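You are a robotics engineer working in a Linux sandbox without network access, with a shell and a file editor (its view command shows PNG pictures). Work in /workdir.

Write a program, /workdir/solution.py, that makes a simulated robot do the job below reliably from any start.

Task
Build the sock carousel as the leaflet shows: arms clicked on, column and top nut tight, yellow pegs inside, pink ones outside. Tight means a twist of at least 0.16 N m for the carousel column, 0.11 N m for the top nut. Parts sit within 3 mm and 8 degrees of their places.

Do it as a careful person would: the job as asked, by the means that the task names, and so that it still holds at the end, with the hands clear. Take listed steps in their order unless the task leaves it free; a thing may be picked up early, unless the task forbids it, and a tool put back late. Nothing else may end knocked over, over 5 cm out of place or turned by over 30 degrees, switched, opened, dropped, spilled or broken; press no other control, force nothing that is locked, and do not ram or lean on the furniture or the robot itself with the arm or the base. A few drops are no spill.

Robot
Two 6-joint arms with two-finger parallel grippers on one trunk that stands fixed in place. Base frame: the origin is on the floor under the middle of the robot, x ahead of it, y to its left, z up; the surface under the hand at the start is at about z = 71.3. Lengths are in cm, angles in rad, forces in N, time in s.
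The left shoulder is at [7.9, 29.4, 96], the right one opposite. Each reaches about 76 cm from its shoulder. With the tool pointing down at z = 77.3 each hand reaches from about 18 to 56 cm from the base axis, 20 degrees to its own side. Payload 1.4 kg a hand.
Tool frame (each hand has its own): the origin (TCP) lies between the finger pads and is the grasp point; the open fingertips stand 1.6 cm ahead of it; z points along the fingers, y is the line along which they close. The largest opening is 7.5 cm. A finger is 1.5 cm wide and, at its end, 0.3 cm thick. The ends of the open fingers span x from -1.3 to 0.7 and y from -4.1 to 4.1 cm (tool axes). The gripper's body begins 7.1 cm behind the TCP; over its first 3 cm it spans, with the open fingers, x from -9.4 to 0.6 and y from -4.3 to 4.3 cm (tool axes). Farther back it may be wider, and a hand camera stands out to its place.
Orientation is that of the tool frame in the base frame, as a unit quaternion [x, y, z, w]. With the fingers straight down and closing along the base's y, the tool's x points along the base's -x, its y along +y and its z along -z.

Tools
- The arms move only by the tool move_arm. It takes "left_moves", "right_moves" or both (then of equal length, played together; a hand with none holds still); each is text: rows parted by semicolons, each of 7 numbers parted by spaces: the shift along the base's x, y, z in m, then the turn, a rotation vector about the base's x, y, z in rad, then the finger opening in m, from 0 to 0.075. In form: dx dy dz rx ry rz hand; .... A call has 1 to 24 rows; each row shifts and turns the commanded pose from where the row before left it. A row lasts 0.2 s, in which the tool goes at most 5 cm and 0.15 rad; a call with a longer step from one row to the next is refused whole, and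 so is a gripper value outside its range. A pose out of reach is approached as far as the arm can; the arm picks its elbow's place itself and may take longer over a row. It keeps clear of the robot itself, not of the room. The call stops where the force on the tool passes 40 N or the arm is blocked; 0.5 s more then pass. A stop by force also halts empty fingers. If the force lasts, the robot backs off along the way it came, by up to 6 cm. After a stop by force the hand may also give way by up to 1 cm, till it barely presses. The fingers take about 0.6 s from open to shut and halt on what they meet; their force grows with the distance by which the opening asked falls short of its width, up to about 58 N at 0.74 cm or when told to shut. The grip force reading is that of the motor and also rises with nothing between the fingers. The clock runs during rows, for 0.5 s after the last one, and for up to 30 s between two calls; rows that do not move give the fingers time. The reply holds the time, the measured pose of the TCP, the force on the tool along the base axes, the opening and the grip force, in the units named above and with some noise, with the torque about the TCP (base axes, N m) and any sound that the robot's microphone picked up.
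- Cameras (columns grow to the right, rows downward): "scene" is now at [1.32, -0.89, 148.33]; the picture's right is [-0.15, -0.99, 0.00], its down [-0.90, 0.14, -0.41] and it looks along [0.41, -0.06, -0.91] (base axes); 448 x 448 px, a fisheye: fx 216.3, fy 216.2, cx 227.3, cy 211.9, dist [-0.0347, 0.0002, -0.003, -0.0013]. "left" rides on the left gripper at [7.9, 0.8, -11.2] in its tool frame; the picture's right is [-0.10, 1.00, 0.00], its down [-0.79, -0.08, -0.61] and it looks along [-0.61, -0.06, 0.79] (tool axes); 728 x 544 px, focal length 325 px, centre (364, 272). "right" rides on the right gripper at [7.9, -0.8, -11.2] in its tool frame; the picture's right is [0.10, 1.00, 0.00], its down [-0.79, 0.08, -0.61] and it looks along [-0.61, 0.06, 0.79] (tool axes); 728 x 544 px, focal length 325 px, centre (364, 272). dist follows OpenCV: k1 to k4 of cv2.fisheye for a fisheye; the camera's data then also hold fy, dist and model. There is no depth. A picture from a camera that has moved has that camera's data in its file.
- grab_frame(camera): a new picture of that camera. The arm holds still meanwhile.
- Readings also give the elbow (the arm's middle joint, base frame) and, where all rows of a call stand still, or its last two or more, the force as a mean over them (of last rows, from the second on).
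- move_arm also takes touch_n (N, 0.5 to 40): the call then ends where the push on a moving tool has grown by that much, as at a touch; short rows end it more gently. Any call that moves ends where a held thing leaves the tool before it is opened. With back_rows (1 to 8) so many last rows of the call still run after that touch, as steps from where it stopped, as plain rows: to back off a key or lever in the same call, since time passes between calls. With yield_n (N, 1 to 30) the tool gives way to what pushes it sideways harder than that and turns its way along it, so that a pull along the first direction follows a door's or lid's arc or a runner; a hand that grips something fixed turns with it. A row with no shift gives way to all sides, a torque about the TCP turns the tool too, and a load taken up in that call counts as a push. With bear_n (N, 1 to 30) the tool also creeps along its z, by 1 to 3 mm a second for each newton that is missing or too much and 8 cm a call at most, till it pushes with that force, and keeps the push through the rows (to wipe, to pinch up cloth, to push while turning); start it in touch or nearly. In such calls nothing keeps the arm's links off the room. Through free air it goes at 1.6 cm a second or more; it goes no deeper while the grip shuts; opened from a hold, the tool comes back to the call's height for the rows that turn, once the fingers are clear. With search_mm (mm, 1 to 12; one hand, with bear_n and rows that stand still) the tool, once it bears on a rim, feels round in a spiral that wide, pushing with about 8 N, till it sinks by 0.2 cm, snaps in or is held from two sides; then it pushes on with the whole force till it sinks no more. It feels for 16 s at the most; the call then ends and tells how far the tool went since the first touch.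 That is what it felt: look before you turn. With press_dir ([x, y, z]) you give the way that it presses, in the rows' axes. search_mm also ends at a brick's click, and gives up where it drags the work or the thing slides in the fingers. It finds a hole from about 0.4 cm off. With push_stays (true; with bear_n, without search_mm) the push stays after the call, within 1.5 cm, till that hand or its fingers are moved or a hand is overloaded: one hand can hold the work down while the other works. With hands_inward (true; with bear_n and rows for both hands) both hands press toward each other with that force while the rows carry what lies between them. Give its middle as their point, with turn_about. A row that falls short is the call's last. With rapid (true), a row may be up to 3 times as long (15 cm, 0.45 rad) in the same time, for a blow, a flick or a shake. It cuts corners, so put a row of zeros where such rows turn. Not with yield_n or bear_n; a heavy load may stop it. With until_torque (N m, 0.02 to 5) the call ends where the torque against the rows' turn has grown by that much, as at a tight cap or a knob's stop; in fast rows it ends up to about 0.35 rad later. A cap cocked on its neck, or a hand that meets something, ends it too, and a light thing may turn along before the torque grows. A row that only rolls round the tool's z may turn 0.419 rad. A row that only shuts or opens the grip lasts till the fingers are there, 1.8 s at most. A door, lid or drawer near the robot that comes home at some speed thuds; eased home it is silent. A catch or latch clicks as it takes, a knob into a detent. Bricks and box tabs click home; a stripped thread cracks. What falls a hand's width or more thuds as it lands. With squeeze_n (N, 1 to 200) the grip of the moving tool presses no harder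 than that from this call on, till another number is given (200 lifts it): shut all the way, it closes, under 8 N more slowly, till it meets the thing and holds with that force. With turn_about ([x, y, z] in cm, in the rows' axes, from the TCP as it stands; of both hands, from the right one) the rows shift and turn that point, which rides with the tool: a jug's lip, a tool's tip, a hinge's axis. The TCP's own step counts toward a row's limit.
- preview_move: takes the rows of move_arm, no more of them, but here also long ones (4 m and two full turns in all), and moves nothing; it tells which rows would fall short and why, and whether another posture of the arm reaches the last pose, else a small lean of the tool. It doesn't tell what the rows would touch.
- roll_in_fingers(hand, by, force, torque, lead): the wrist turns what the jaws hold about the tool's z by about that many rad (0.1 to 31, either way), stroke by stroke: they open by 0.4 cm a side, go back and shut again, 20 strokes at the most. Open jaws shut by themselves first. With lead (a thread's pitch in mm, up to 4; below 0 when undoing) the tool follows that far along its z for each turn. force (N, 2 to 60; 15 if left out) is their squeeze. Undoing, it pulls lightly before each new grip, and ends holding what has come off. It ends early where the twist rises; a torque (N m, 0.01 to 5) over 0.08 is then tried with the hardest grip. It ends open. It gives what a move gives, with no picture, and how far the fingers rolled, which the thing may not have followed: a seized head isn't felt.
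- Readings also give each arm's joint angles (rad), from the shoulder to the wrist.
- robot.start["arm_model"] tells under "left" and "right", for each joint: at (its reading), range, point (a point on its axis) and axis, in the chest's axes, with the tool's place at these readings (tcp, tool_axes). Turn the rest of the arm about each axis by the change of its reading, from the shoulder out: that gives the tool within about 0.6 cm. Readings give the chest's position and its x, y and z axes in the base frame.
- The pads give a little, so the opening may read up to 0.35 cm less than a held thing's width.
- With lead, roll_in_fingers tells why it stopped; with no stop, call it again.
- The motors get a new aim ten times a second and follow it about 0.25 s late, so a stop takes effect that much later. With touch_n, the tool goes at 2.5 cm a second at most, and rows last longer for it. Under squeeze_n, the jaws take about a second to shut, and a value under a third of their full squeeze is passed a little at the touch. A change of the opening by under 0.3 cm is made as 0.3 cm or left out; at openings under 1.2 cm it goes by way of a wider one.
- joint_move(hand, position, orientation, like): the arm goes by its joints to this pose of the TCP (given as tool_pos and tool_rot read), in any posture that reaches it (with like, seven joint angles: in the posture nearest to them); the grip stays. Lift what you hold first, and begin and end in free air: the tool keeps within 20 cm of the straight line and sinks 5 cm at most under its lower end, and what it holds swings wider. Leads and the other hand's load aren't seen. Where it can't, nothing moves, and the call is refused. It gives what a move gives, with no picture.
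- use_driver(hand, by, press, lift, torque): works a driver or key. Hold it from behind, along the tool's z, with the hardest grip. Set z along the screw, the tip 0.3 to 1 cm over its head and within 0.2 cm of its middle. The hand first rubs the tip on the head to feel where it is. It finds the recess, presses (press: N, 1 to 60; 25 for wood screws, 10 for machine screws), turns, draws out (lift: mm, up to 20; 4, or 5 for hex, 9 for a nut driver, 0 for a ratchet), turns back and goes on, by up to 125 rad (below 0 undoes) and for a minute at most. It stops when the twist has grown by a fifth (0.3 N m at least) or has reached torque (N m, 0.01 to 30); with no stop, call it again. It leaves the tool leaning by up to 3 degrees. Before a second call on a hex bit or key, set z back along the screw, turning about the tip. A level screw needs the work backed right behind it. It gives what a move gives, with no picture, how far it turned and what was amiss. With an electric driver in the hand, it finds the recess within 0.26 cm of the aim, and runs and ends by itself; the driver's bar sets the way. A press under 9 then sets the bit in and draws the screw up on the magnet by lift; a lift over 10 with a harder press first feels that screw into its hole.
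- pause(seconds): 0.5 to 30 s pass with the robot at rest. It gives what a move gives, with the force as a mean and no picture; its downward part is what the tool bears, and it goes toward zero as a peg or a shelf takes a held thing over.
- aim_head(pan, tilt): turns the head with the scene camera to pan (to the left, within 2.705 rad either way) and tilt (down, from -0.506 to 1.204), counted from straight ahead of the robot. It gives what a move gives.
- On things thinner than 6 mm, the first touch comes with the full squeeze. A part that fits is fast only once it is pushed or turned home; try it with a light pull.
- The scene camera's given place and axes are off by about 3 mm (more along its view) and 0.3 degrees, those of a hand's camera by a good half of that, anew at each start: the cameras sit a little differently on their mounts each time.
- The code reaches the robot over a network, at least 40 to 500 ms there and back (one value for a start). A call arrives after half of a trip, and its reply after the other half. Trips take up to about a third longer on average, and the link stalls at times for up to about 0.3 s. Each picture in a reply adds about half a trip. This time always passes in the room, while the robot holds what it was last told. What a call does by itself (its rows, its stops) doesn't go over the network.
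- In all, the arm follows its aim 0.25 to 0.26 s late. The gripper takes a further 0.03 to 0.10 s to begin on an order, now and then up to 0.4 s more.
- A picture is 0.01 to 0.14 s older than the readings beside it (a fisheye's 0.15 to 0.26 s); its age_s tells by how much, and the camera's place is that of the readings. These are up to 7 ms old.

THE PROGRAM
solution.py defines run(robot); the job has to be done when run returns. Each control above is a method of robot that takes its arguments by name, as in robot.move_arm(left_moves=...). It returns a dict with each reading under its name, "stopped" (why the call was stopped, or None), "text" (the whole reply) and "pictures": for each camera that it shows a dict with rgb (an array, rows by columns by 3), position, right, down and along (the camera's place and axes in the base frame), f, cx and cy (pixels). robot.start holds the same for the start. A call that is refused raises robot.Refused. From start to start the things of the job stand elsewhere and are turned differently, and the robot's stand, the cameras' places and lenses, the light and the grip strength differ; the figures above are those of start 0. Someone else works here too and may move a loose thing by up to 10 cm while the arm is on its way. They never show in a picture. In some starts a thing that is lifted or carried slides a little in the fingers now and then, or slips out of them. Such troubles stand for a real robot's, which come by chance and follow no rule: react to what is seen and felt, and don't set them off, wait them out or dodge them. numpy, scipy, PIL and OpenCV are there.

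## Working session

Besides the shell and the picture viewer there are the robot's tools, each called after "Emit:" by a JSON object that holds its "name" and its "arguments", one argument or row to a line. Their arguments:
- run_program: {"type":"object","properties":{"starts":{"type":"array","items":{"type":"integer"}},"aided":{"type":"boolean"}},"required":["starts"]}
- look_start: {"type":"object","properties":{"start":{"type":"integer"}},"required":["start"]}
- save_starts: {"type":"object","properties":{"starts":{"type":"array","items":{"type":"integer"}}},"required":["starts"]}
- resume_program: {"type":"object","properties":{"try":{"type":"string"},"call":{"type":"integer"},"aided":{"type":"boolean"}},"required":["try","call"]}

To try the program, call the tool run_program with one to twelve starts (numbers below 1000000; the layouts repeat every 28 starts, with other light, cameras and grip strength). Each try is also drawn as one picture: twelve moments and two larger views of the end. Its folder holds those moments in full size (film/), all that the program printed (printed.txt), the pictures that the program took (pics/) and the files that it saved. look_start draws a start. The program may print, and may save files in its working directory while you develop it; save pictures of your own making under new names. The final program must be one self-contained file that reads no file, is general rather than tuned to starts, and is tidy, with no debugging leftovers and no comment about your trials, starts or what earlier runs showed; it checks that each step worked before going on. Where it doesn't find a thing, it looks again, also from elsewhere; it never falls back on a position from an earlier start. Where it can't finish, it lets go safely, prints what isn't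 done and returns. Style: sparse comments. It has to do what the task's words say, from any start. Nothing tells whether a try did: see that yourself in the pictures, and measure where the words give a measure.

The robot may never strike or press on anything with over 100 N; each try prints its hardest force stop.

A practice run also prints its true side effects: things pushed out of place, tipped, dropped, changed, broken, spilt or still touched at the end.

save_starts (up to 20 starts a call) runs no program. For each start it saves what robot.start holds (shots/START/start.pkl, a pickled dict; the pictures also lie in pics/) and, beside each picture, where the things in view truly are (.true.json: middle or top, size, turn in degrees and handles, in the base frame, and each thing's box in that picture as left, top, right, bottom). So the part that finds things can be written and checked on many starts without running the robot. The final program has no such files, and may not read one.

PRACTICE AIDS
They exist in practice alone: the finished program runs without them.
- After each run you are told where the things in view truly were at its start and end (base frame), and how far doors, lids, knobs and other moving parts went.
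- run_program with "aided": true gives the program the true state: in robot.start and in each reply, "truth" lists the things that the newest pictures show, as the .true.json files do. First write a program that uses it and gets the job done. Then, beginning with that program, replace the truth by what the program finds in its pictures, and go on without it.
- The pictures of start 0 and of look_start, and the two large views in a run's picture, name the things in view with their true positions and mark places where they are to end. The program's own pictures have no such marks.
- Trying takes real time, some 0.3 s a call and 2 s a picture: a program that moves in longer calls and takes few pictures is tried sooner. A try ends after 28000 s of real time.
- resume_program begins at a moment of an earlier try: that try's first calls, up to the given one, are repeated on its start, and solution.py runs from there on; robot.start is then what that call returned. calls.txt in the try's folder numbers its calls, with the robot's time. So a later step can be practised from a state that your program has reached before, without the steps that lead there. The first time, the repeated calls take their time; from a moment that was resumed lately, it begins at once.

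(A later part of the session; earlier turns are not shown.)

```bash
cd /workdir; cat dev/src/a_geom.py dev/src/b_shapes.py
```

```text
"""Builds the sock carousel: column, hub, four arms, top nut, yellow pegs inside, pink pegs outside.

Lengths are in cm and angles in rad. A pose is a 4 x 4 matrix in the base frame.
"""
import copy
from dataclasses import dataclass, field, replace
from itertools import product

import cv2
import numpy as np
from scipy.spatial.transform import Rotation

PI = np.pi
X, Y, Z = np.eye(3)
TABLE = 74.0


# ---------------------------------------------------------------- geometry

def spin(vector):
    vector = np.asarray(vector, float)
    return Rotation.from_rotvec(vector.reshape(-1, 3)).as_matrix().reshape(vector.shape[:-1] + (3, 3))


def angles(matrix):
    return Rotation.from_matrix(matrix.reshape(-1, 3, 3)).as_rotvec().reshape(matrix.shape[:-1])


def pose(at=(0, 0, 0), turn=(0, 0, 0)):
    out = np.zeros(np.broadcast_shapes(np.shape(at), np.shape(turn))[:-1] + (4, 4))
    out[..., :3, :3], out[..., :3, 3], out[..., 3, 3] = spin(turn), at, 1
    return out


def about(axis, angle):
    return pose(turn=np.multiply.outer(angle, axis))


def inverse(frame):
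    return np.linalg.inv(frame)


def carry(frame, points):
    return points @ np.swapaxes(frame[..., :3, :3], -1, -2) + frame[..., None, :3, 3]


def point(frame, local):
    return frame[..., :3, :3] @ np.asarray(local, float) + frame[..., :3, 3]


def nudge(frame, step):
    """Shifts a pose and turns it about its own origin, both along the base axes."""
    step = np.asarray(step, float)
    out = pose(frame[..., :3, 3] + step[..., :3], step[..., 3:])
    out[..., :3, :3] = out[..., :3, :3] @ frame[..., :3, :3]
    return out


def shifted(frame, shift):
    return pose(shift) @ frame


def gap(frame, origin):
    """The step that nudges origin into frame."""
    turn = frame[..., :3, :3] @ np.swapaxes(origin[..., :3, :3], -1, -2)
    return np.concatenate([frame[..., :3, 3] - origin[..., :3, 3], angles(turn)], -1)


def length(vector):
    return np.linalg.norm(vector, axis=-1)


def unit(vector):
    return vector / (length(vector)[..., None] + 1e-12)


def skew(vector):
    return np.swapaxes(np.cross(vector[..., None, :], np.eye(3)), -1, -2)


def lever(arm):
    """Takes a step about one point to the same step about the point that lies arm away."""
    out = np.tile(np.eye(6), arm.shape[:-1] + (1, 1))
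    out[..., :3, 3:] = -skew(arm)
    return out


def both(rotation):
    out = np.zeros(rotation.shape[:-2] + (6, 6))
    out[..., :3, :3] = out[..., 3:, 3:] = rotation
    return out


def heading(vector):
    return np.arctan2(vector[..., 1], vector[..., 0])


def wrap(angle, period=2 * PI):
    return (angle + period / 2) % period - period / 2


def outward(angle):
    return np.stack([np.cos(angle), np.sin(angle), np.zeros_like(angle)], -1)


# ---------------------------------------------------------------- the parts

def ring(radius, z, sides=32):
    return radius * outward(np.arange(sides) * 2 * PI / sides) + z * Z


def oblong(half_x, half_y, z, x=0.0, y=0.0):
    return np.array([[x + a * half_x, y + b * half_y, z] for a, b in ((1, -1), (1, 1), (-1, 1), (-1, -1))])


class Shape:
    """Convex solids, each lofted through level outlines, with the edges that a picture can show."""

    def __init__(self):
        self.solids, self.planes, self.holes, self.edge_list = [], [], [], []

    def solid(self, *levels, creases=(), outline=True):
        levels = np.array(levels)
        following = np.roll(levels, -1, 1)
        sides = unit(np.cross(following[:-1] - levels[:-1], levels[1:] - levels[:-1]))
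        top = np.tile(Z, (1, levels.shape[1], 1))
        faces = np.concatenate([-top, sides, top])
        for i, k in np.ndindex(levels.shape[:2]):
            if outline or i in creases:
                self.edge_list.append((levels[i, k], following[i, k], faces[i, k], faces[i + 1, k], i in creases))
            if outline and i + 1 < len(levels):
                self.edge_list.append((levels[i, k], levels[i + 1, k], sides[i, k - 1], sides[i, k], False))
        self.solids.append(levels.reshape(-1, 3))
        self.planes.append((np.vstack([sides.reshape(-1, 3), -Z, Z]),
                            np.r_[(sides * levels[:-1]).sum(2).ravel(), -levels[0, 0, 2], levels[-1, 0, 2]]))
        return self.finish()

    def hole(self, rim, facing=Z):
        self.holes.append((rim, facing))
        self.edge_list += [(a, b, facing, facing, True) for a, b in zip(rim, np.roll(rim, -1, 0))]
        return self.finish()

    def add(self, other, frame):
        turn, at = frame[:3, :3], frame[:3, 3]
        self.solids += [carry(frame, solid) for solid in other.solids]
        self.planes += [(normals @ turn.T, offsets + normals @ turn.T @ at) for normals, offsets in other.planes]
        self.edge_list += [(turn @ a + at, turn @ b + at, turn @ face_a, turn @ face_b, crease)
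                           for a, b, face_a, face_b, crease in other.edge_list]
        return self.finish()

    def finish(self):
        self.start, self.end, self.face_a, self.face_b, self.crease = map(np.array, zip(*self.edge_list))
        self.corners = np.vstack(self.solids)
        self.middle = (self.corners.min(0) + self.corners.max(0)) / 2
        self.radius = length(self.corners - self.middle).max()
        return self

    def hides(self, points, eye, margin=-0.01):
        hidden = np.zeros(len(points), bool)
        for normals, offsets in self.planes:
            slope = (eye - points) @ normals.T + 1e-12
            reach = (offsets + margin - points @ normals.T) / slope
            hidden |= np.where(slope < 0, reach, 0).max(1) < np.where(slope > 0, reach, 1).min(1)
        return hidden

    def edges(self, eye, step):
        """Points on the edges seen from eye, with the edges' directions."""
        sight = eye - (self.start + self.end) / 2
        a, b = (sight * self.face_a).sum(1) > 0, (sight * self.face_b).sum(1) > 0
        shown = np.flatnonzero((a != b) | (self.crease & a & b))
        span = self.end[shown] - self.start[shown]
        count = np.maximum(1, np.round(length(span) / step - 1)).astype(int)
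        index = np.repeat(np.arange(len(shown)), count)
        share = (np.arange(len(index)) - (np.cumsum(count) - count)[index] + 1) / (count[index] + 1)
        points = self.start[shown][index] + span[index] * share[:, None]
        free = ~self.hides(points, eye)
        return points[free], unit(span)[index][free], np.minimum(1, length(span) / count / step)[index][free]

    def on_table(self, frame):
        return shifted(frame, (TABLE - carry(frame, self.corners)[:, 2].min()) * Z)


FOOT_TOP, STUD_TOP = 2.2, 3.6
COLLAR_TOP, SPINDLE_TOP, COLUMN_TOP = 8.5, 10.75, 11.9
HUB_TOP, PIN_TOP, PIN_RADIUS = 1.13, 2.1, 1.95
ARM_TOP, ARM_END, PIN_HOLE = 1.0, 4.9, -4.03
PEG_HOLES = {'yellow': -0.03, 'pink': 3.67}
PEG_NECK, PEG_TOP = 4.1, 5.3
NUT_TOP = 2.0


def foot_shape():
    return (Shape().solid(ring(6.6, 0, 64), ring(6.6, 1.18, 64), ring(6.4, 1.38, 64), ring(2, FOOT_TOP, 64))
            .solid(ring(0.38, FOOT_TOP, 12), ring(0.38, STUD_TOP - 0.1, 12), ring(0.28, STUD_TOP, 12)))


def column_shape():
    return (Shape().solid(ring(1.69, 0), ring(1.69, 0.4), ring(1.32, 0.93))
            .solid(ring(1.32, 0.93), ring(1.32, 7.8))
            .solid(ring(1.32, 7.8), ring(1.61, 8.05), ring(1.61, COLLAR_TOP))
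            .solid(ring(0.5, COLLAR_TOP, 16), ring(0.5, SPINDLE_TOP - 0.2, 16), ring(0.33, SPINDLE_TOP, 16))
            .solid(ring(0.28, SPINDLE_TOP, 12), ring(0.28, COLUMN_TOP, 12)))


def pins_shape(shape, shown):
    for x, y, _ in ring(PIN_RADIUS, 0, 4):
        shape.solid(oblong(0.38, 0.38, HUB_TOP, x, y), oblong(0.38, 0.38, PIN_TOP - 0.1, x, y),
                    oblong(0.28, 0.28, PIN_TOP, x, y), creases=[0, 1] * shown, outline=shown)
    return shape


def disc_shape():
    return (Shape().solid(ring(2.9, 0, 48), ring(2.9, HUB_TOP, 48), creases=[1])
            .hole(ring(0.5, HUB_TOP, 16)).hole(ring(0.5, 0, 16), -Z))


def arm_shape():
    shape = Shape().solid(oblong(ARM_END, 0.9, 0), oblong(ARM_END, 0.9, ARM_TOP), creases=[1], outline=False)
    shape.hole(oblong(0.42, 0.42, ARM_TOP, PIN_HOLE))
    for x in PEG_HOLES.values():
        shape.hole(oblong(0.64, 0.44, ARM_TOP, x))
    return shape


def nut_shape():
    return (Shape().solid(ring(2.6, 0, 48), ring(2.6, 0.28, 48), creases=[1])
            .solid(ring(1.37, 0.28), ring(1.43, NUT_TOP - 0.22), ring(1.24, NUT_TOP), creases=[0]))


def peg_shape():
    return (Shape().solid(oblong(0.3, 0.37, 0), oblong(0.59, 0.38, 0.66), oblong(0.59, 0.38, PEG_NECK))
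            .solid(oblong(0.92, 0.62, PEG_NECK), oblong(0.99, 0.69, PEG_NECK + 0.07),
                   oblong(0.99, 0.69, PEG_TOP - 0.07), oblong(0.92, 0.62, PEG_TOP)))


@dataclass(eq=False)
class Kind:
    """rests: the ways it lies on a table, each with the yaws to try and a handicap; fold: its symmetry about z."""
    name: str
    colour: str
    count: int
    shape: Shape
    fold: int
    rests: list

    def like(self, frame, model):
        """The same pose, turned by the part's symmetry to lie nearest to model."""
        local = frame[:3, :3].T @ model[:3, :3]
        angle = np.arctan2(local[1, 0] - local[0, 1], local[0, 0] + local[1, 1])
        return frame @ about(Z, angle - wrap(angle, 2 * PI / self.fold) if self.fold else angle)


def yaws(count, span):
    return np.arange(count) * span / count


UPRIGHT, FLIPPED = np.eye(4), about(X, PI)
PEG_RESTS = [(UPRIGHT, yaws(12, PI), 0), (about(X, PI / 2 - 0.07), yaws(24, 2 * PI), 0.04),
             (about(Y, PI / 2 - 0.115), yaws(24, 2 * PI), 0.06)]
FOOT = Kind('foot', 'teal', 1, foot_shape(), 0, [(UPRIGHT, [0], 0)])
COLUMN = Kind('column', 'white', 1, column_shape(), 0,
              [(about(Y, PI / 2 + 0.01), yaws(36, 2 * PI), 0), (UPRIGHT, [0], 0)])
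HUB = Kind('hub', 'teal', 1, pins_shape(disc_shape(), False), 0, [(UPRIGHT, [0], 0)])
DISC, PINS = disc_shape(), pins_shape(Shape(), True)
ARM = Kind('arm', 'white', 4, arm_shape(), 1, [(UPRIGHT, yaws(48, 2 * PI), 0)])
NUT = Kind('nut', 'teal', 1, nut_shape(), 0, [(UPRIGHT, [0], 0)])
PEGS = {colour: Kind(colour + ' peg', colour, 4, peg_shape(), 2, PEG_RESTS) for colour in PEG_HOLES}
BLOCK = Kind('peg block', 'wood', 1, Shape().solid(oblong(4.5, 9, 0), oblong(4.5, 9, 2.4), creases=[1]), 2,
             [(UPRIGHT, yaws(30, PI), 0)])
KINDS = [FOOT, COLUMN, HUB, ARM, NUT, *PEGS.values(), BLOCK]
```

```bash
cd /workdir; cat dev/src/c_vision.py
```

```text
# ---------------------------------------------------------------- pictures

def finger_shape(side):
    def level(back, front, thickness, z):
        return oblong((front - back) / 2, thickness / 2, z, (front + back) / 2, side * thickness / 2)
    return (Shape().solid(level(-2.2, 0.6, 0.6, 0), level(-0.7, 0.45, 0.3, 1.6))
            .solid(level(-4.0, 0.65, 1.3, -2), level(-2.2, 0.6, 0.6, 0))
            .solid(level(-6.3, 0.7, 2.6, -4), level(-4.0, 0.65, 1.3, -2))
            .solid(level(-10, 0.7, 2.6, -8), level(-10, 0.7, 2.6, -5.3), level(-6.3, 0.7, 2.6, -4)))


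FINGERS = {side: finger_shape(side) for side in (-1, 1)}
PALM = Shape().solid(oblong(5.5, 5, -12, -4.8), oblong(5.5, 5, -5.7, -4.8))


def camera_pose(shot):
    frame = pose(shot['position'])
    u, _, v = np.linalg.svd(np.array([shot['right'], shot['down'], shot['along']]).T)
    frame[:3, :3] = u @ v
    return frame


def grow(mask, pixels):
    size = 2 * abs(int(pixels)) + 1
    kernel = cv2.getStructuringElement(cv2.MORPH_ELLIPSE, (size, size))
    return (cv2.dilate if pixels > 0 else cv2.erode)(mask.astype(np.uint8), kernel) > 0


class Picture:
    """A pinhole picture with its colour masks. free tells where none of the covers is in the way."""

    def __init__(self, rgb, camera, focal, centre, grey):
        self.rgb, self.camera, self.focal, self.centre = rgb.astype(np.float32), camera, focal, np.array(centre)
        self.size = np.array(rgb.shape[1::-1])
        smooth = cv2.GaussianBlur(self.rgb, (0, 0), 0.8) * (grey.mean() / grey) + 3
        red, blue = np.log(smooth[..., 0] / smooth[..., 1]), np.log(smooth[..., 2] / smooth[..., 1])
        light = smooth.mean(2)
        table = (red < -0.1) & (red > -0.33) & (blue > 0.03)
        self.light = np.median(light[table]) if table.mean() > 0.02 else 2 * grey.mean()
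        self.masks = {'table': table, 'teal': red < -0.42, 'pink': (red > 0.17) & (blue > 0.02),
                      'yellow': (blue < -0.3) & (blue + 2.2 * red < -0.2),
                      'wood': (red > 0.12) & (blue < -0.18) & (blue + 2.2 * red > -0.2),
                      'white': (np.abs(red) < 0.085) & (np.abs(blue) < 0.09) & (light > 0.8 * self.light)}
        self.free = np.ones(table.shape, bool)
        self.covers, self.view = [], None

    @property
    def eye(self):
        return self.camera[:3, 3]

    def project(self, points):
        local = (points - self.eye) @ self.camera[:3, :3]
        return local[..., :2] / np.maximum(local[..., 2:], 0.5) * self.focal + self.centre

    def index(self, points):
        pixels = np.round(self.project(points)).astype(int).clip(0, self.size - 1)
        return pixels[..., 1], pixels[..., 0]

    def depth(self, points):
        return (points - self.eye) @ self.camera[:3, 2]

    def cast(self, pixel, height):
        ray = self.camera[:3, :3] @ np.r_[(pixel - self.centre) / self.focal, 1]
        return self.eye + ray * (height - self.eye[2]) / min(ray[2], -1e-3)

    def shows(self, points, skip=None):
        pixels = self.project(points)
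        shown = ((pixels >= 4) & (pixels < self.size - 4)).all(-1) & (self.depth(points) > 2)
        doubtful = np.flatnonzero(shown)[~self.free[tuple(pixels[shown].astype(int).T[::-1])]]
        for shape, frame, margin in self.covers:
            if len(doubtful) and shape is not skip:
                back = inverse(frame)
                shown[doubtful] &= ~shape.hides(carry(back, points[doubtful]), point(back, self.eye), margin)
        return shown

    def draw(self, shape, frame, corner=(0, 0), size=None, scale=1.0, holes=False):
        """The outline of a shape, filled, in a window of the picture."""
        mask = np.zeros(tuple(self.size if size is None else size)[::-1], np.uint8)

        def fill(points, value):
            pixels = (self.project(carry(frame, points)) - corner + 0.5) * scale - 0.5
            cv2.fillConvexPoly(mask, cv2.convexHull(np.int32(pixels.clip(-5000, 5000) * 16)), value, cv2.LINE_8, 4)
        for solid in shape.solids:
            fill(solid, 1)
        for rim, facing in shape.holes if holes else ():
            if (self.eye - point(frame, rim[0])) @ frame[:3, :3] @ facing > 0:
                fill(rim, 0)
        return mask > 0

    def window(self, shape, frame, margin):
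        pixels = self.project(carry(frame, shape.corners)).clip(-300, self.size + 300)
        corner = np.floor(pixels.min(0) - margin).astype(int)
        return corner, np.ceil(pixels.max(0) + margin).astype(int) - corner

    def cover(self, shape, frame, margin):
        self.covers.append((shape, frame, margin))
        self.free &= ~grow(self.draw(shape, frame), 1.5 + abs(margin) * self.focal / 10)

    def covered(self, bodies, margin):
        twin = copy.copy(self)
        twin.free, twin.covers = self.free.copy(), list(self.covers)
        for shape, frame in bodies:
            twin.cover(shape, frame, margin)
        return twin

    def cover_hand(self, tool, opening):
        self.cover(PALM, tool, 0.2)
        for side, finger in FINGERS.items():
            self.cover(finger, tool @ pose(side * opening / 2 * Y), 0.13)


def crop(image, corner, size):
    return cv2.warpAffine(image.astype(np.float32), np.float32([[1, 0, -corner[0]], [0, 1, -corner[1]]]),
                          (int(size[0]), int(size[1])), flags=cv2.INTER_NEAREST)


def find_edges(picture, pixels, normals, reach):
    """Distance along each normal to the nearest strong edge, and its strength."""
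    steps = np.arange(-reach - 2, reach + 2.01, 0.5)
    along = np.c_[-normals[:, 1], normals[:, 0]]
    profile = 0
    for side in (-1, 0, 1):
        at = np.float32(pixels[:, None] + steps[:, None] * normals[:, None] + side * along[:, None])
        profile = profile + cv2.remap(picture.rgb, at[..., 0], at[..., 1], cv2.INTER_LINEAR) / 3
    rise, steps = length(profile[:, 4:] - profile[:, :-4]) * 95 / picture.light, steps[2:-2]
    peak = np.zeros_like(rise)
    peak[:, 1:-1] = (rise[:, 1:-1] >= rise[:, :-2]) & (rise[:, 1:-1] > rise[:, 2:])
    best = (rise * peak * np.exp(-0.8 * (steps / reach) ** 2)).argmax(1).clip(1, len(steps) - 2)
    rows = np.arange(len(best))
    a, b, c = (rise[rows, best + k] for k in (-1, 0, 1))
    return steps[best] + (0.25 * (a - c) / np.minimum(a - 2 * b + c, -1e-6)).clip(-0.5, 0.5), b * peak[rows, best]


def edge_rows(picture, shape, frame, reach):
    """For each visible edge point: its miss in pixels, how a nudge of the shape moves it, strength and share."""
    eye = point(inverse(frame), picture.eye)
    points, directions, share = shape.edges(eye, 4 * length(eye - shape.middle) / picture.focal)
    points, directions = carry(frame, points), directions @ frame[:3, :3].T
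    keep = picture.shows(points, shape)
    if keep.sum() < 6:
        return np.zeros(0), np.zeros((0, 6)), np.zeros(0), np.zeros(0)
    points, directions = points[keep], directions[keep]
    pixels = picture.project(points)
    along = unit(picture.project(points + 1e-3 * directions) - pixels)
    normals = np.c_[-along[:, 1], along[:, 0]]
    miss, strength = find_edges(picture, pixels, normals, reach)
    slope = np.c_[normals * picture.focal, -(normals * (pixels - picture.centre)).sum(1)]
    slope = slope / picture.depth(points)[:, None] @ picture.camera[:3, :3].T
    return miss, np.c_[slope, np.cross(points - frame[:3, 3], slope)], strength, share[keep]


def stiffness(spread, axes=np.eye(3)):
    return both(axes) @ np.diag(1.0 / np.square(spread)) @ both(axes).T


@dataclass
class Fit:
    """frame with the information and pull of the edges about it, and the share of edges that were met."""
    frame: np.ndarray
    information: np.ndarray
    pull: np.ndarray
    met: float
    count: float


def fit(pictures, shape, start, prior, centre=None, reaches=(5, 4, 3, 2, 2)):
    """Moves a shape from start until its edges lie on those of the pictures; prior holds it to centre."""
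    frame, centre = start, start if centre is None else centre
    for reach in reaches:
        miss, rows, strength, share = map(np.concatenate, zip(*(edge_rows(p, shape, frame, reach) for p in pictures)))
        step, rest = np.zeros(6), miss
        for _ in range(4):
            weight = share * np.minimum(strength / 25, 1) ** 2 / (1 + (3 * rest / reach) ** 2) ** 2
            information, pull = rows.T @ (rows * weight[:, None]), rows.T @ (weight * miss)
            step = np.linalg.solve(information + prior, pull + prior @ gap(centre, frame))
            rest = miss - rows @ step
        frame = nudge(frame, step)
    met = (share * (np.abs(rest) < 0.9) * np.minimum(strength / 15, 1)).sum() / (share.sum() + 1)
    return Fit(frame, information, pull - information @ step, met, share.sum())


def agreement(picture, shape, frame, reach):
    """How well the shape's edges, as they stand, lie on edges of the picture."""
    miss, _, strength, share = edge_rows(picture, shape, frame, reach)
    return (share * np.tanh(strength / 15) * np.exp(-2 * (miss / reach) ** 2)).sum() / (share.sum() + 10)


def coverage(picture, kind, frame):
    """Shares of the outline that are in view and of the right colour, and of its border that is so too or is table."""
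    if picture.depth(carry(frame, kind.shape.corners)).min() < 2:
        return 0, 0, 0, 0
    corner, size = picture.window(kind.shape, frame, 8)
    body = picture.draw(kind.shape, frame, corner, size)
    core = grow(picture.draw(kind.shape, frame, corner, size, holes=True), -1)
    border = grow(body, 5) & ~grow(body, 2)
    free, colour, table = (crop(m, corner, size) > 0
                           for m in (picture.free, picture.masks[kind.colour], picture.masks['table']))

    def share(mask, region):
        return (mask & region).sum() / (region.sum() + 1e-3)
    return share(free, body), share(colour, core & free), share(colour, border & free), share(table, border & free)


def match_outline(picture, kind, frames, evidence, reach):
    """Slides each pose's outline over the evidence; gives the best score and shift in pixels for each."""
    middle = picture.project(point(frames[0], kind.shape.middle))
    extent = max(np.abs(picture.project(carry(frame, kind.shape.corners)) - middle).max() for frame in frames[::2])
    scale = min(1.0, 30 / extent)
    half, reach = int(extent * scale) + 5, int(reach * scale) + 2
    corner = middle + 0.5 - (half + reach) / scale
    warp = np.float32([[scale, 0, (0.5 - corner[0]) * scale - 0.5], [0, scale, (0.5 - corner[1]) * scale - 0.5]])
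    patch = cv2.warpAffine(evidence, warp, (2 * (half + reach),) * 2)
    found = []
    for frame in frames:
        body = picture.draw(kind.shape, frame, corner + reach / scale, (2 * half, 2 * half), scale, holes=True)
        border = grow(body, 3) & ~body
        template = np.float32(body / (body.sum() + 1) - border / (border.sum() + 1))
        _, score, _, best = cv2.minMaxLoc(cv2.matchTemplate(patch, template, cv2.TM_CCORR))
        found.append((score, (np.array(best) - reach) / scale))
    return found


def snap(picture, kind, frame, reach):
    """Slides a pose sideways by up to reach, until its outline covers the part's colour."""
    colour, table = (picture.masks[name] & picture.free for name in (kind.colour, 'table'))
    middle = point(frame, kind.shape.middle)
    if picture.depth(carry(frame, kind.shape.corners)).min() < 2:
        return frame
    (score, shift), = match_outline(picture, kind, [frame], np.float32(colour + 0.45 * ~(colour | table)),
                                    reach * picture.focal / picture.depth(middle))
    return shifted(frame, picture.cast(picture.project(middle) + shift, middle[2]) - middle) if score > 0.4 else frame


@dataclass
class Sighting:
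    kind: Kind
    frame: np.ndarray
    fit: Fit
    score: float
    seen: float
    part: 'Part' = None


def lying_at(kind, rest, yaw, place):
    frame = kind.shape.on_table(about(Z, yaw) @ rest)
    return shifted(frame, (place - point(frame, kind.shape.middle)) * (X + Y))


def guesses(picture, kind, evidence, pixel, reach, area):
    for rest, turns, handicap in kind.rests:
        height = point(kind.shape.on_table(rest), kind.shape.middle)[2]
        place = picture.cast(pixel, height)
        if not kind.shape.radius + 1 < picture.depth(place) < 150:
            continue
        first = lying_at(kind, rest, 0, place)
        if not 0.3 < area / (picture.draw(kind.shape, first).sum() + 1) < 6:
            continue
        frames = pose(place) @ about(Z, np.array(turns)) @ pose(-place) @ first
        found = match_outline(picture, kind, frames, evidence, reach)
        order = np.argsort([-score for score, _ in found])
        picks = list(order[:1])
        if kind is COLUMN and len(turns) > 1:
            picks.append((order[0] + len(turns) // 2) % len(turns))
        for k in picks:
            if found[k][0] > 0.35:
                yield lying_at(kind, rest, turns[k], picture.cast(pixel + found[k][1], height)), handicap


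def match_holes(picture, frame):
    """An arm's pose near frame, perhaps end for end, in which its bright top and dark holes match best."""
    grid = np.dstack(np.meshgrid(np.arange(-80, 81), np.arange(-24, 25), ARM_TOP * 10)) / 10
    face = np.abs(grid[12:-12, 28:-28, :2])
    pattern = np.float32((face < [ARM_END, 0.85]).all(2)) * 0.6 + 0.4
    for rim, _ in ARM.shape.holes:
        pattern[(np.abs(grid[12:-12, 28:-28] - rim.mean(0)) <= np.ptp(rim, axis=0) / 2 + 0.01).all(2)] = 0
    options = []
    for trial in frame @ about(Z, np.linspace(-0.2, 0.2, 11)):
        spots = carry(trial, grid)
        at = np.float32(picture.project(spots))
        light = cv2.remap(picture.rgb, at[..., 0], at[..., 1], cv2.INTER_LINEAR).min(2)
        shown = picture.free[picture.index(spots)] & (light > 0)
        light = np.float32(np.where(shown, light, 0.8 * np.percentile(light * shown, 90)))
        for flip in (0, 1):
            scores = cv2.matchTemplate(light, pattern[:, ::1 - 2 * flip].copy(), cv2.TM_CCOEFF)
            _, score, _, best = cv2.minMaxLoc(scores)
            options.append((score, trial @ pose([best[0] / 10 - 2.8, best[1] / 10 - 1.2, 0], PI * flip * Z)))
    return max(options, key=lambda option: option[0])[1]


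def judge(picture, kind, guess, handicap, slack):
    guess = match_holes(picture, guess) if kind is ARM else guess
    prior = stiffness([1, 1, 0.03 + slack, *[0.005 + slack / 12] * 2, 0.3])
    result = fit([picture], kind.shape, guess, prior)
    seen, inside, outside, table = coverage(picture, kind, result.frame)
    score = (inside - outside + result.met) / 2 - handicap - max(0, 0.25 - table) * 2 - max(0, 0.7 - seen)
    score -= 0.03 * ((result.frame[2, 3] - guess[2, 3]) / (0.1 + slack)) ** 2
    middle = point(result.frame, kind.shape.middle)
    place = picture.cast(picture.project(middle), point(guess, kind.shape.middle)[2])
    frame = about(Z, gap(result.frame, guess)[5]) @ guess
    return Sighting(kind, shifted(frame, place - point(frame, kind.shape.middle)), result, score, seen)


def detect(picture, room, slack, kinds=KINDS):
    """The parts that rest on the table in a picture whose camera is known to within slack."""
    sightings = []
    for colour in dict.fromkeys(kind.colour for kind in kinds):
        mask = picture.masks[colour] & picture.free
        if colour == 'white':
            mask &= ~picture.draw(LEAFLET, room.leaflet)
        mask = grow(grow(grow(mask, 1), -2), 1)
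        evidence = np.float32(mask) + 0.45 * (~picture.free | picture.masks['pink'] | picture.masks['yellow']) * ~mask
        evidence = cv2.GaussianBlur(np.float32(evidence), (0, 0), 0.7)
        for _ in range(3):
            count, labels, boxes, centres = cv2.connectedComponentsWithStats(np.uint8(mask))
            for k in range(1, count):
                area, blob = boxes[k, 4], labels == k
                if area < 50 or not room.holds(picture.cast(centres[k], TABLE + 1), -1.5 - 2 * slack):
                    continue
                options = [judge(picture, kind, guess, handicap, slack) for kind in kinds if kind.colour == colour
                           for guess, handicap in guesses(picture, kind, evidence, centres[k],
                                                          boxes[k, 2:4].max() / 2, area)]
                best = max(options, key=lambda option: option.score, default=None)
                if best and best.score > 0.5 and room.holds(best.frame[:3, 3], -0.5 - 2 * slack):
                    sightings.append(best)
                    taken = grow(picture.draw(best.kind.shape, best.fit.frame), 3)
                    evidence[taken] = np.minimum(evidence[taken], 0.3)
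                    blob &= taken
                mask &= ~blob
            mask = grow(grow(mask, -2), 2)
    return sightings


# ---------------------------------------------------------------- the room

def plan_view(shot, scale=6):
    """The fisheye's picture as a pinhole would take it that looks straight down."""
    fisheye = camera_pose(shot)
    eye = fisheye[:3, 3]
    xs, ys = np.meshgrid(np.arange(125, -5, -1 / scale), np.arange(70, -100, -1 / scale), indexing='ij')
    local = (np.dstack([xs, ys, np.full_like(xs, TABLE)]) - eye) @ fisheye[:3, :3]
    off_axis = np.arctan2(length(local[..., :2]), local[..., 2])
    bent = off_axis * (1 + sum(k * off_axis ** (2 * i + 2) for i, k in enumerate(shot['dist'])))
    at = np.float32(unit(local[..., :2]) * bent[..., None] * [shot['f'], shot['fy']]
                    + [shot['cx'] - 0.5, shot['cy'] - 0.5])
    rgb = cv2.remap(shot['rgb'], at[..., 0], at[..., 1], cv2.INTER_CUBIC)
    camera = pose(eye)
    camera[:3, :3] = np.array([-Y, -X, -Z]).T
    colours = shot['rgb'].reshape(-1, 3).astype(float)
    grey = np.median(colours[colours.mean(1) > np.percentile(colours.mean(1), 70)], 0)
    return Picture(rgb, camera, scale * (eye[2] - TABLE), ((70 - eye[1]) * scale, (125 - eye[0]) * scale), grey)


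LEAFLET_HALF, LEAFLET_DEPTH, LEAFLET_TOP = 21.0, 19.3, 26.5
LEAFLET = Shape().solid(oblong(10, LEAFLET_HALF + 0.4, 0, 9.8), oblong(0.5, LEAFLET_HALF + 0.4, LEAFLET_TOP, LEAFLET_DEPTH))


class Room:
    """The table, with x toward the wall behind it, and the leaflet that leans on that wall, from its front edge."""

    def __init__(self, plan):
        blue = cv2.blur(np.float32(plan.masks['table'] | plan.masks['teal']), (9, 9)) > 0.5
        count, labels, boxes, _ = cv2.connectedComponentsWithStats(np.uint8(grow(grow(blue, -5), 5)))
        if count < 2:
            raise Trouble('the table is not in view')
        rows, columns = np.nonzero(labels[::2, ::2] == 1 + boxes[1:, 4].argmax())
        rays = np.c_[(2 * np.c_[columns, rows] - plan.centre) / plan.focal, np.ones(len(rows))]
        points = plan.eye + rays @ plan.camera[:3, :3].T * (plan.eye[2] - TABLE)
        middle, sides, turn = cv2.minAreaRect(np.float32(points[:, :2]))
        self.table = pose([*middle, TABLE], wrap(np.radians(turn) + PI / 2 * (sides[0] > sides[1]), PI) * Z)
        self.low, self.high = np.percentile(carry(inverse(self.table), points)[:, :2], [0.1, 99.9], 0)
        self.leaflet = self.find_leaflet(plan)

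    def find_leaflet(self, plan):
        def border(inset):
            rise = np.array([1, 0, LEAFLET_TOP / LEAFLET_DEPTH])
            corners = [inset * X + (LEAFLET_HALF - inset) * side * Y for side in (1, -1)]
            return np.vstack([np.linspace(*corners, 60)] + [np.linspace(at, at + 6 * rise, 15) for at in corners])
        paper = cv2.GaussianBlur(np.float32(plan.masks['white']) - plan.masks['table'], (0, 0), 2)
        best = self.table @ pose([self.high[0] - LEAFLET_DEPTH, 0, 0])
        for pace, across in ((1, 50), (0.2, 6)):
            steps = np.array(list(product(range(-4, 5), range(-across, across + 1), range(-4, 5)))) * pace
            frames = best @ pose(steps * (X + Y), np.outer(steps[:, 2], 0.03 * Z))
            inner, outer = (paper[plan.index(carry(frames, border(inset)))].mean(1) for inset in (0.7, -0.7))
            best = frames[np.argmax(inner - outer)]
        return best

    def holds(self, points, margin):
        """Whether these places lie on the open table, at least margin from its rim and from the leaflet."""
        top, sheet = ((points - frame[:3, 3]) @ frame[:3, :2] for frame in (self.table, self.leaflet))
        within = ((top > self.low + margin) & (top < self.high - margin)).all(-1)
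        return within & ((sheet[..., 0] < -margin) | (np.abs(sheet[..., 1]) > LEAFLET_HALF + margin))


class Trouble(Exception):
    pass


class NoWay(Trouble):
    pass
```

```bash
cd /workdir; cat dev/src/d_arm.py
```

```text
# ---------------------------------------------------------------- the arms' geometry

UPPER_ARM, FOREARM, WRIST, SHOULDER_OFFSET, ELBOW_BEND = 26.4, 25.22, 7.44, 2.0, 0.2403
FLANGE = pose([4.4, 0, 16.6])
LINKS = pose([(0, 0, 0), (SHOULDER_OFFSET, 0, 0), (0, 0, UPPER_ARM), (0, 0, FOREARM), (0, 0, WRIST), (0, 0, 0)])
AXES = np.array([Z, Y, Y, Y, X, Z])
BENDS = np.array([0, 0, -ELBOW_BEND, ELBOW_BEND, 0, 0])
# mass in kg, the link that bears it and its place on that link
MASSES = [(1.3, 1, (0, 0, 13)), (0.9, 2, (0, 0, 13)), (0.4, 3, (0, 0, 4)), (0.4, 4, (0, 0, 3.5)), (0.7, 5, (1.8, 0, 9))]
# what the readings may be off by: joint zeros, shoulder's pose, camera's mount, flex per N m, play
ERROR_SPREAD = np.r_[[0.035] * 6, 0.8, 0.8, 0.8, 0.015, 0.015, 0.001, [0.17] * 3, [0.003] * 3,
                     1e-5, 0.002, 0.003, 0.008, 0.015, 1e-5, [0.001] * 6]
USUAL_ERRORS = np.r_[np.zeros(18), 0, 0.0007, 0, 0.008, 0.008, 0, -0.0028, -0.001, -0.0002, -0.0006, -0.0011, -0.0012]


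def chain(joints):
    """The poses of the six links and of the tool, seen from the shoulder."""
    frames = [np.eye(4)]
    for k in range(6):
        frames.append(frames[-1] @ LINKS[k] @ about(AXES[k], joints[..., k] + BENDS[k]))
    return frames[1:] + [frames[-1] @ FLANGE]


def solve_chain(tool):
    """The joints that put the tool there; nan where it is out of reach."""
    wrist = point(tool, -FLANGE[:3, 3])
    swing = heading(wrist)
    local = spin(np.multiply.outer(-swing, Z)) @ tool[..., :3, :3]
    pitch = np.arctan2(local[..., 0, 2], local[..., 2, 2]) % (2 * PI)
    out = length(wrist[..., :2]) - SHOULDER_OFFSET - WRIST * np.sin(pitch)
    up = wrist[..., 2] - WRIST * np.cos(pitch)
    cosine = (out ** 2 + up ** 2 - UPPER_ARM ** 2 - FOREARM ** 2) / (2 * UPPER_ARM * FOREARM)
    elbow = np.arccos(np.where(np.abs(cosine) < 1, cosine, np.nan))
    lift = np.arctan2(out, up) - np.arctan2(FOREARM * np.sin(elbow), UPPER_ARM + FOREARM * np.cos(elbow))
    return np.stack([swing, lift, elbow + ELBOW_BEND, pitch - lift - elbow - ELBOW_BEND,
                     np.arcsin(-local[..., 1, 2].clip(-1, 1)), np.arctan2(local[..., 1, 0], local[..., 1, 1])], -1)


def weight_torques(joints):
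    links, torques = chain(joints), np.zeros_like(joints)
    for mass, bearer, place in MASSES:
        centre = point(links[bearer], place)
        for k in range(bearer + 1):
            moment = np.cross(centre - links[k][..., :3, 3], -0.0981 * mass * Z)
            torques[..., k] += (moment * (links[k][..., :3, :3] @ AXES[k])).sum(-1)
    return torques


def read_pose(reply, name):
    return pose(reply[name + '_tool_pos'], Rotation.from_quat(reply[name + '_tool_rot']).as_rotvec())


class Linkage:
    """One arm: where its readings put the tool, and where the tool truly is by the errors learnt so far."""

    def __init__(self, name, start):
        model = start['arm_model'][name]
        self.name, self.side = name, model['axis'][0][2]
        self.shoulder = pose(np.round(start['chest position'], 1) + [*model['point'][0][:2], 0])
        self.low, self.high = np.sort([self.from_reading(ends) for ends in np.array(model['range']).T], 0)
        self.low[2] = 0.42
        self.mount = inverse(read_pose(start, name)) @ camera_pose(start['pictures'][name])
        self.errors = USUAL_ERRORS.copy()

    def from_reading(self, reading):
        return (np.delete(reading, 2) - [0, 0, 0, 0, PI / 2, 0]) * [self.side, 1, 1, 1, self.side, self.side]

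    def to_reading(self, joints):
        return np.insert(joints * [self.side, 1, 1, 1, self.side, self.side] + [0, 0, 0, 0, PI / 2, 0], 2, 0)

    def read_tool(self, joints):
        return self.shoulder @ chain(joints)[-1]

    def read_joints(self, tool):
        return solve_chain(inverse(self.shoulder) @ tool)

    def base(self, errors):
        return self.shoulder @ pose(errors[..., 6:9], errors[..., 9:12])

    def links(self, joints, gears=0.0, errors=None):
        """gears tells for each joint, from -1 to 1, at which end of its play the motor stands."""
        errors = self.errors if errors is None else errors
        base = self.base(errors)
        return [base @ frame for frame in chain(joints + self.bias(joints, errors) + errors[..., 24:] * gears)]

    @staticmethod
    def bias(joints, errors):
        return errors[..., :6] + errors[..., 18:24] * weight_torques(joints)

    def tool(self, joints):
        return self.links(joints)[-1]

    def lens(self, errors=None):
        errors = self.errors if errors is None else errors
        return self.mount @ pose(errors[..., 12:15], errors[..., 15:18])

    def camera(self, joints, gears, errors):
        return self.links(joints, gears, errors)[-1] @ self.lens(errors)

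    def joints_for(self, tool):
        true = solve_chain(inverse(self.base(self.errors)) @ tool)
        return true - self.bias(np.nan_to_num(true) - self.errors[:6], self.errors)

    def leeway(self, joints):
        """How far the nearest joint is from its limit."""
        return np.nan_to_num(np.minimum(joints - self.low, self.high - joints).min(-1), nan=-1)


# ---------------------------------------------------------------- the map

@dataclass(eq=False)
class Part:
    kind: Kind
    frame: np.ndarray
    merit: float = 0.0
    seen_at: int = 0
    looks: int = 0
    rest: np.ndarray = None

    @property
    def middle(self):
        return point(self.frame, self.kind.shape.middle)

    @property
    def upright(self):
        return self.frame[2, 2] > 0.97

    def overlaps(self, other):
        if (self.kind is BLOCK) != (other.kind is BLOCK):
            return False
        outlines = [cv2.convexHull(np.float32(carry(p.frame, p.kind.shape.corners)[:, :2])) for p in (self, other)]
        return cv2.intersectConvexConvex(*outlines)[0] > 0.3 * min(map(cv2.contourArea, outlines))


@dataclass
class View:
    """What one picture told: (part, its pose seen from the camera, the information on that) for each part."""
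    arm: Linkage
    joints: np.ndarray
    gears: np.ndarray
    camera: np.ndarray
    notes: list = field(default_factory=list)


def measurement(picture, sighting, part):
    axes, result = both(picture.camera[:3, :3]), sighting.fit
    spread = np.linalg.inv(result.information + stiffness([3, 3, 3, 0.6, 0.6, 0.6]))
    frame = part.kind.like(nudge(result.frame, spread @ result.pull), part.frame)
    floor = np.diag(np.square([0.02, 0.02, 0.004 * picture.depth(part.middle), 0.01, 0.01, 0.01]))
    return part, inverse(picture.camera) @ frame, np.linalg.inv(axes.T @ spread @ axes + floor)


class Map:
    """The loose things on the table. Seeing them from many postures also reveals the arms' errors."""

    def __init__(self, room, arms):
        self.room, self.arms, self.parts, self.views, self.clock = room, arms, [], [], 0

    def of(self, kind):
        return [part for part in self.parts if part.kind is kind]

    def sure(self, kind):
        return [part for part in self.of(kind) if part.looks and part.merit > 0.5]

    def put(self, kind, frame, merit, old=None):
        self.parts = [part for part in self.parts if part is not old] + [Part(kind, frame, merit, looks=1, rest=frame)]

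    def prune(self, loose):
        """Drops doubles, and doubtful parts beyond the number of their kind that is loose."""
        ranked, self.parts = sorted(self.parts, key=lambda part: -part.merit), []
        for part in ranked:
            spare = len(self.sure(part.kind)) >= loose(part.kind) and part.merit < 0.7
            if not spare and not any(part.overlaps(other) for other in self.parts):
                self.parts.append(part)

    def common_shift(self, sightings, slack):
        offers = [(part.middle - point(s.frame, s.kind.shape.middle), k)
                  for k, s in enumerate(sightings) for part in self.of(s.kind)]
        offers = [(shift * (X + Y), k) for shift, k in offers if length(shift) < max(5 * slack, 2)]

        def support(shift):
            near = [(k, length(other - shift)) for other, k in offers]
            return sum(max(np.exp(-d * d / 2) for j, d in near if j == k) for k in {k for k, _ in near})
        return max([np.zeros(3)] + [shift for shift, _ in offers], key=lambda s: support(s) - 0.1 * length(s))

    def absorb(self, picture, sightings, slack):
        self.clock += 1
        shift, news = self.common_shift(sightings, slack), []
        for sighting in sightings:
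            frame, kind = shifted(sighting.frame, shift), sighting.kind
            middle = point(frame, kind.shape.middle)
            depth = picture.depth(middle)
            merit = sighting.score * min(1, sighting.seen + 0.1) * min(1, 25 / depth) ** 0.5
            same = [part for part in self.of(kind)
                    if part.seen_at < self.clock and self.agrees(part, frame, slack + 0.02 * depth)]
            sighting.part = min(same, key=lambda other: length(other.middle - middle), default=None)
            if sighting.part:
                sighting.part.merit, sighting.part.seen_at = max(sighting.part.merit, merit), self.clock
            else:
                news.append((sighting, Part(kind, frame, merit, self.clock, rest=frame)))
        if slack <= 0.5:
            self.parts = [part for part in self.parts if part.seen_at == self.clock
                          or not self.is_gone(picture, replace(part, frame=shifted(part.frame, -shift)))]
        for sighting, part in news:
            rivals = [other for other in self.parts if self.clash(picture, part, other, slack)]
            sure = sighting.score > 0.75 and sighting.seen > 0.8 and part.merit > 0.6
            if all(other.seen_at < self.clock and (sure or part.merit > 0.9 * other.merit) for other in rivals):
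                self.parts = [other for other in self.parts if other not in rivals] + [part]
                sighting.part = part
        for sighting in sightings:
            if sighting.part:
                sighting.part.looks += picture.view.arm is not None
                if sighting.score > 0.65 and (picture.view.arm is not None or sighting.kind not in PEGS.values()):
                    picture.view.notes.append(measurement(picture, sighting, sighting.part))
        if picture.view.notes:
            self.views.append(picture.view)

    def clash(self, picture, new, old, slack):
        """Whether the two would stand in each other's place, or are drawn from the same patch of the picture."""
        if length(new.middle - old.middle) > new.kind.shape.radius + old.kind.shape.radius + 3:
            return False
        if new.overlaps(old):
            return True
        if new.kind.colour != old.kind.colour or old.seen_at == self.clock:
            return False
        a, b = (picture.draw(part.kind.shape, part.frame) for part in (new, old))
        return (a & b).sum() > 0.4 * min(a.sum(), b.sum()) or length(new.middle - old.middle) < 1.2 + 0.7 * slack

    @staticmethod
    def agrees(part, frame, slack):
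        kind = part.kind
        step = gap(kind.like(frame, part.frame), part.frame)
        return (length(step[3:]) < 0.15 + 0.5 / kind.shape.radius
                and length(step[:3]) < 0.2 + 1.2 * slack + (part.looks < 2))

    @staticmethod
    def is_gone(picture, part):
        shape = part.kind.shape
        if not 2 + shape.radius < picture.depth(part.middle) < 45:
            return False
        body = picture.draw(shape, part.frame)
        shown = body & picture.free
        return (shown.sum() > max(60, 0.4 * body.sum()) and picture.masks['table'][shown].mean() > 0.6
                and picture.masks[part.kind.colour][shown].mean() < 0.3)

    def adjust(self, rounds=3):
        """Least squares over the arms' errors and the parts' poses, with each camera's own jitter folded in."""
        parts = list({note[0]: None for view in self.views for note in view.notes})
        size = len(ERROR_SPREAD)
        slots = {arm: size * k + np.arange(size) for k, arm in enumerate(self.arms)}
        slots.update({part: size * len(self.arms) + 6 * k + np.arange(6) for k, part in enumerate(parts)})
        total = size * len(self.arms) + 6 * len(parts)
        for _ in range(rounds):
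            normal, pull = np.zeros((total, total)), np.zeros(total)

            def add(index, rows, weight, miss):
                normal[np.ix_(index, index)] += rows.T @ weight @ rows
                pull[index] -= rows.T @ weight @ miss
            for arm in self.arms:
                add(slots[arm], np.eye(size), np.diag(ERROR_SPREAD ** -2.0), arm.errors - USUAL_ERRORS)
            for part in parts:
                give = 1 if part.upright else 5
                add(slots[part], np.eye(6), stiffness([30, 30, 0.02 * give, 0.005 * give, 0.005 * give, 3]),
                    gap(part.frame, part.rest))
            for view, camera, slopes in self.cameras():
                count = len(view.notes)
                frames = np.array([note[0].frame for note in view.notes])
                miss = gap(inverse(camera) @ frames, np.array([note[1] for note in view.notes])).ravel()
                axes = both(camera[:3, :3]).T
                by_camera = -(axes @ lever(frames[:, :3, 3] - camera[:3, 3])).reshape(-1, 6)
                jitter = stiffness([0.06] * 3 + [0.0025] * 3 if view.arm else [0.4, 0.4, 0.7] + [0.006] * 3)
                trust = np.ones(count)
                for _ in range(3):
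                    weight = np.zeros((count, 6, count, 6))
                    for k, note in enumerate(view.notes):
                        weight[k, :, k] = trust[k] * note[2]
                    weight = weight.reshape(6 * count, -1)
                    gain = np.linalg.solve(jitter + by_camera.T @ weight @ by_camera, by_camera.T @ weight)
                    rest = (miss - by_camera @ gain @ miss).reshape(-1, 6)
                    trust = np.array([1 / (1 + r @ note[2] @ r / 15) for r, note in zip(rest, view.notes)])
                rows, index = np.kron(np.eye(count), axes), np.concatenate([slots[note[0]] for note in view.notes])
                if view.arm:
                    rows, index = np.c_[rows, by_camera @ slopes], np.r_[index, slots[view.arm]]
                add(index, rows, weight - weight @ by_camera @ gain, miss)
            step = np.linalg.solve(normal, pull)
            for arm in self.arms:
                arm.errors = arm.errors + step[slots[arm]]
            for part in parts:
                part.frame = nudge(part.frame, step[slots[part]])

    def cameras(self):
        for arm in [None] + self.arms:
            views = [view for view in self.views if view.arm is arm]
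            if arm is None:
                yield from ((view, view.camera, None) for view in views)
            elif views:
                trials = arm.errors + np.vstack([np.zeros(len(ERROR_SPREAD)), 1e-5 * np.eye(len(ERROR_SPREAD))])
                joints, gears = (np.array([[getattr(view, key)] for view in views]) for key in ('joints', 'gears'))
                cameras = arm.camera(joints, gears, trials)
                slopes = np.swapaxes(gap(cameras[:, 1:], cameras[:, :1]), 1, 2) / 1e-5
                yield from zip(views, cameras[:, 0], slopes)
```

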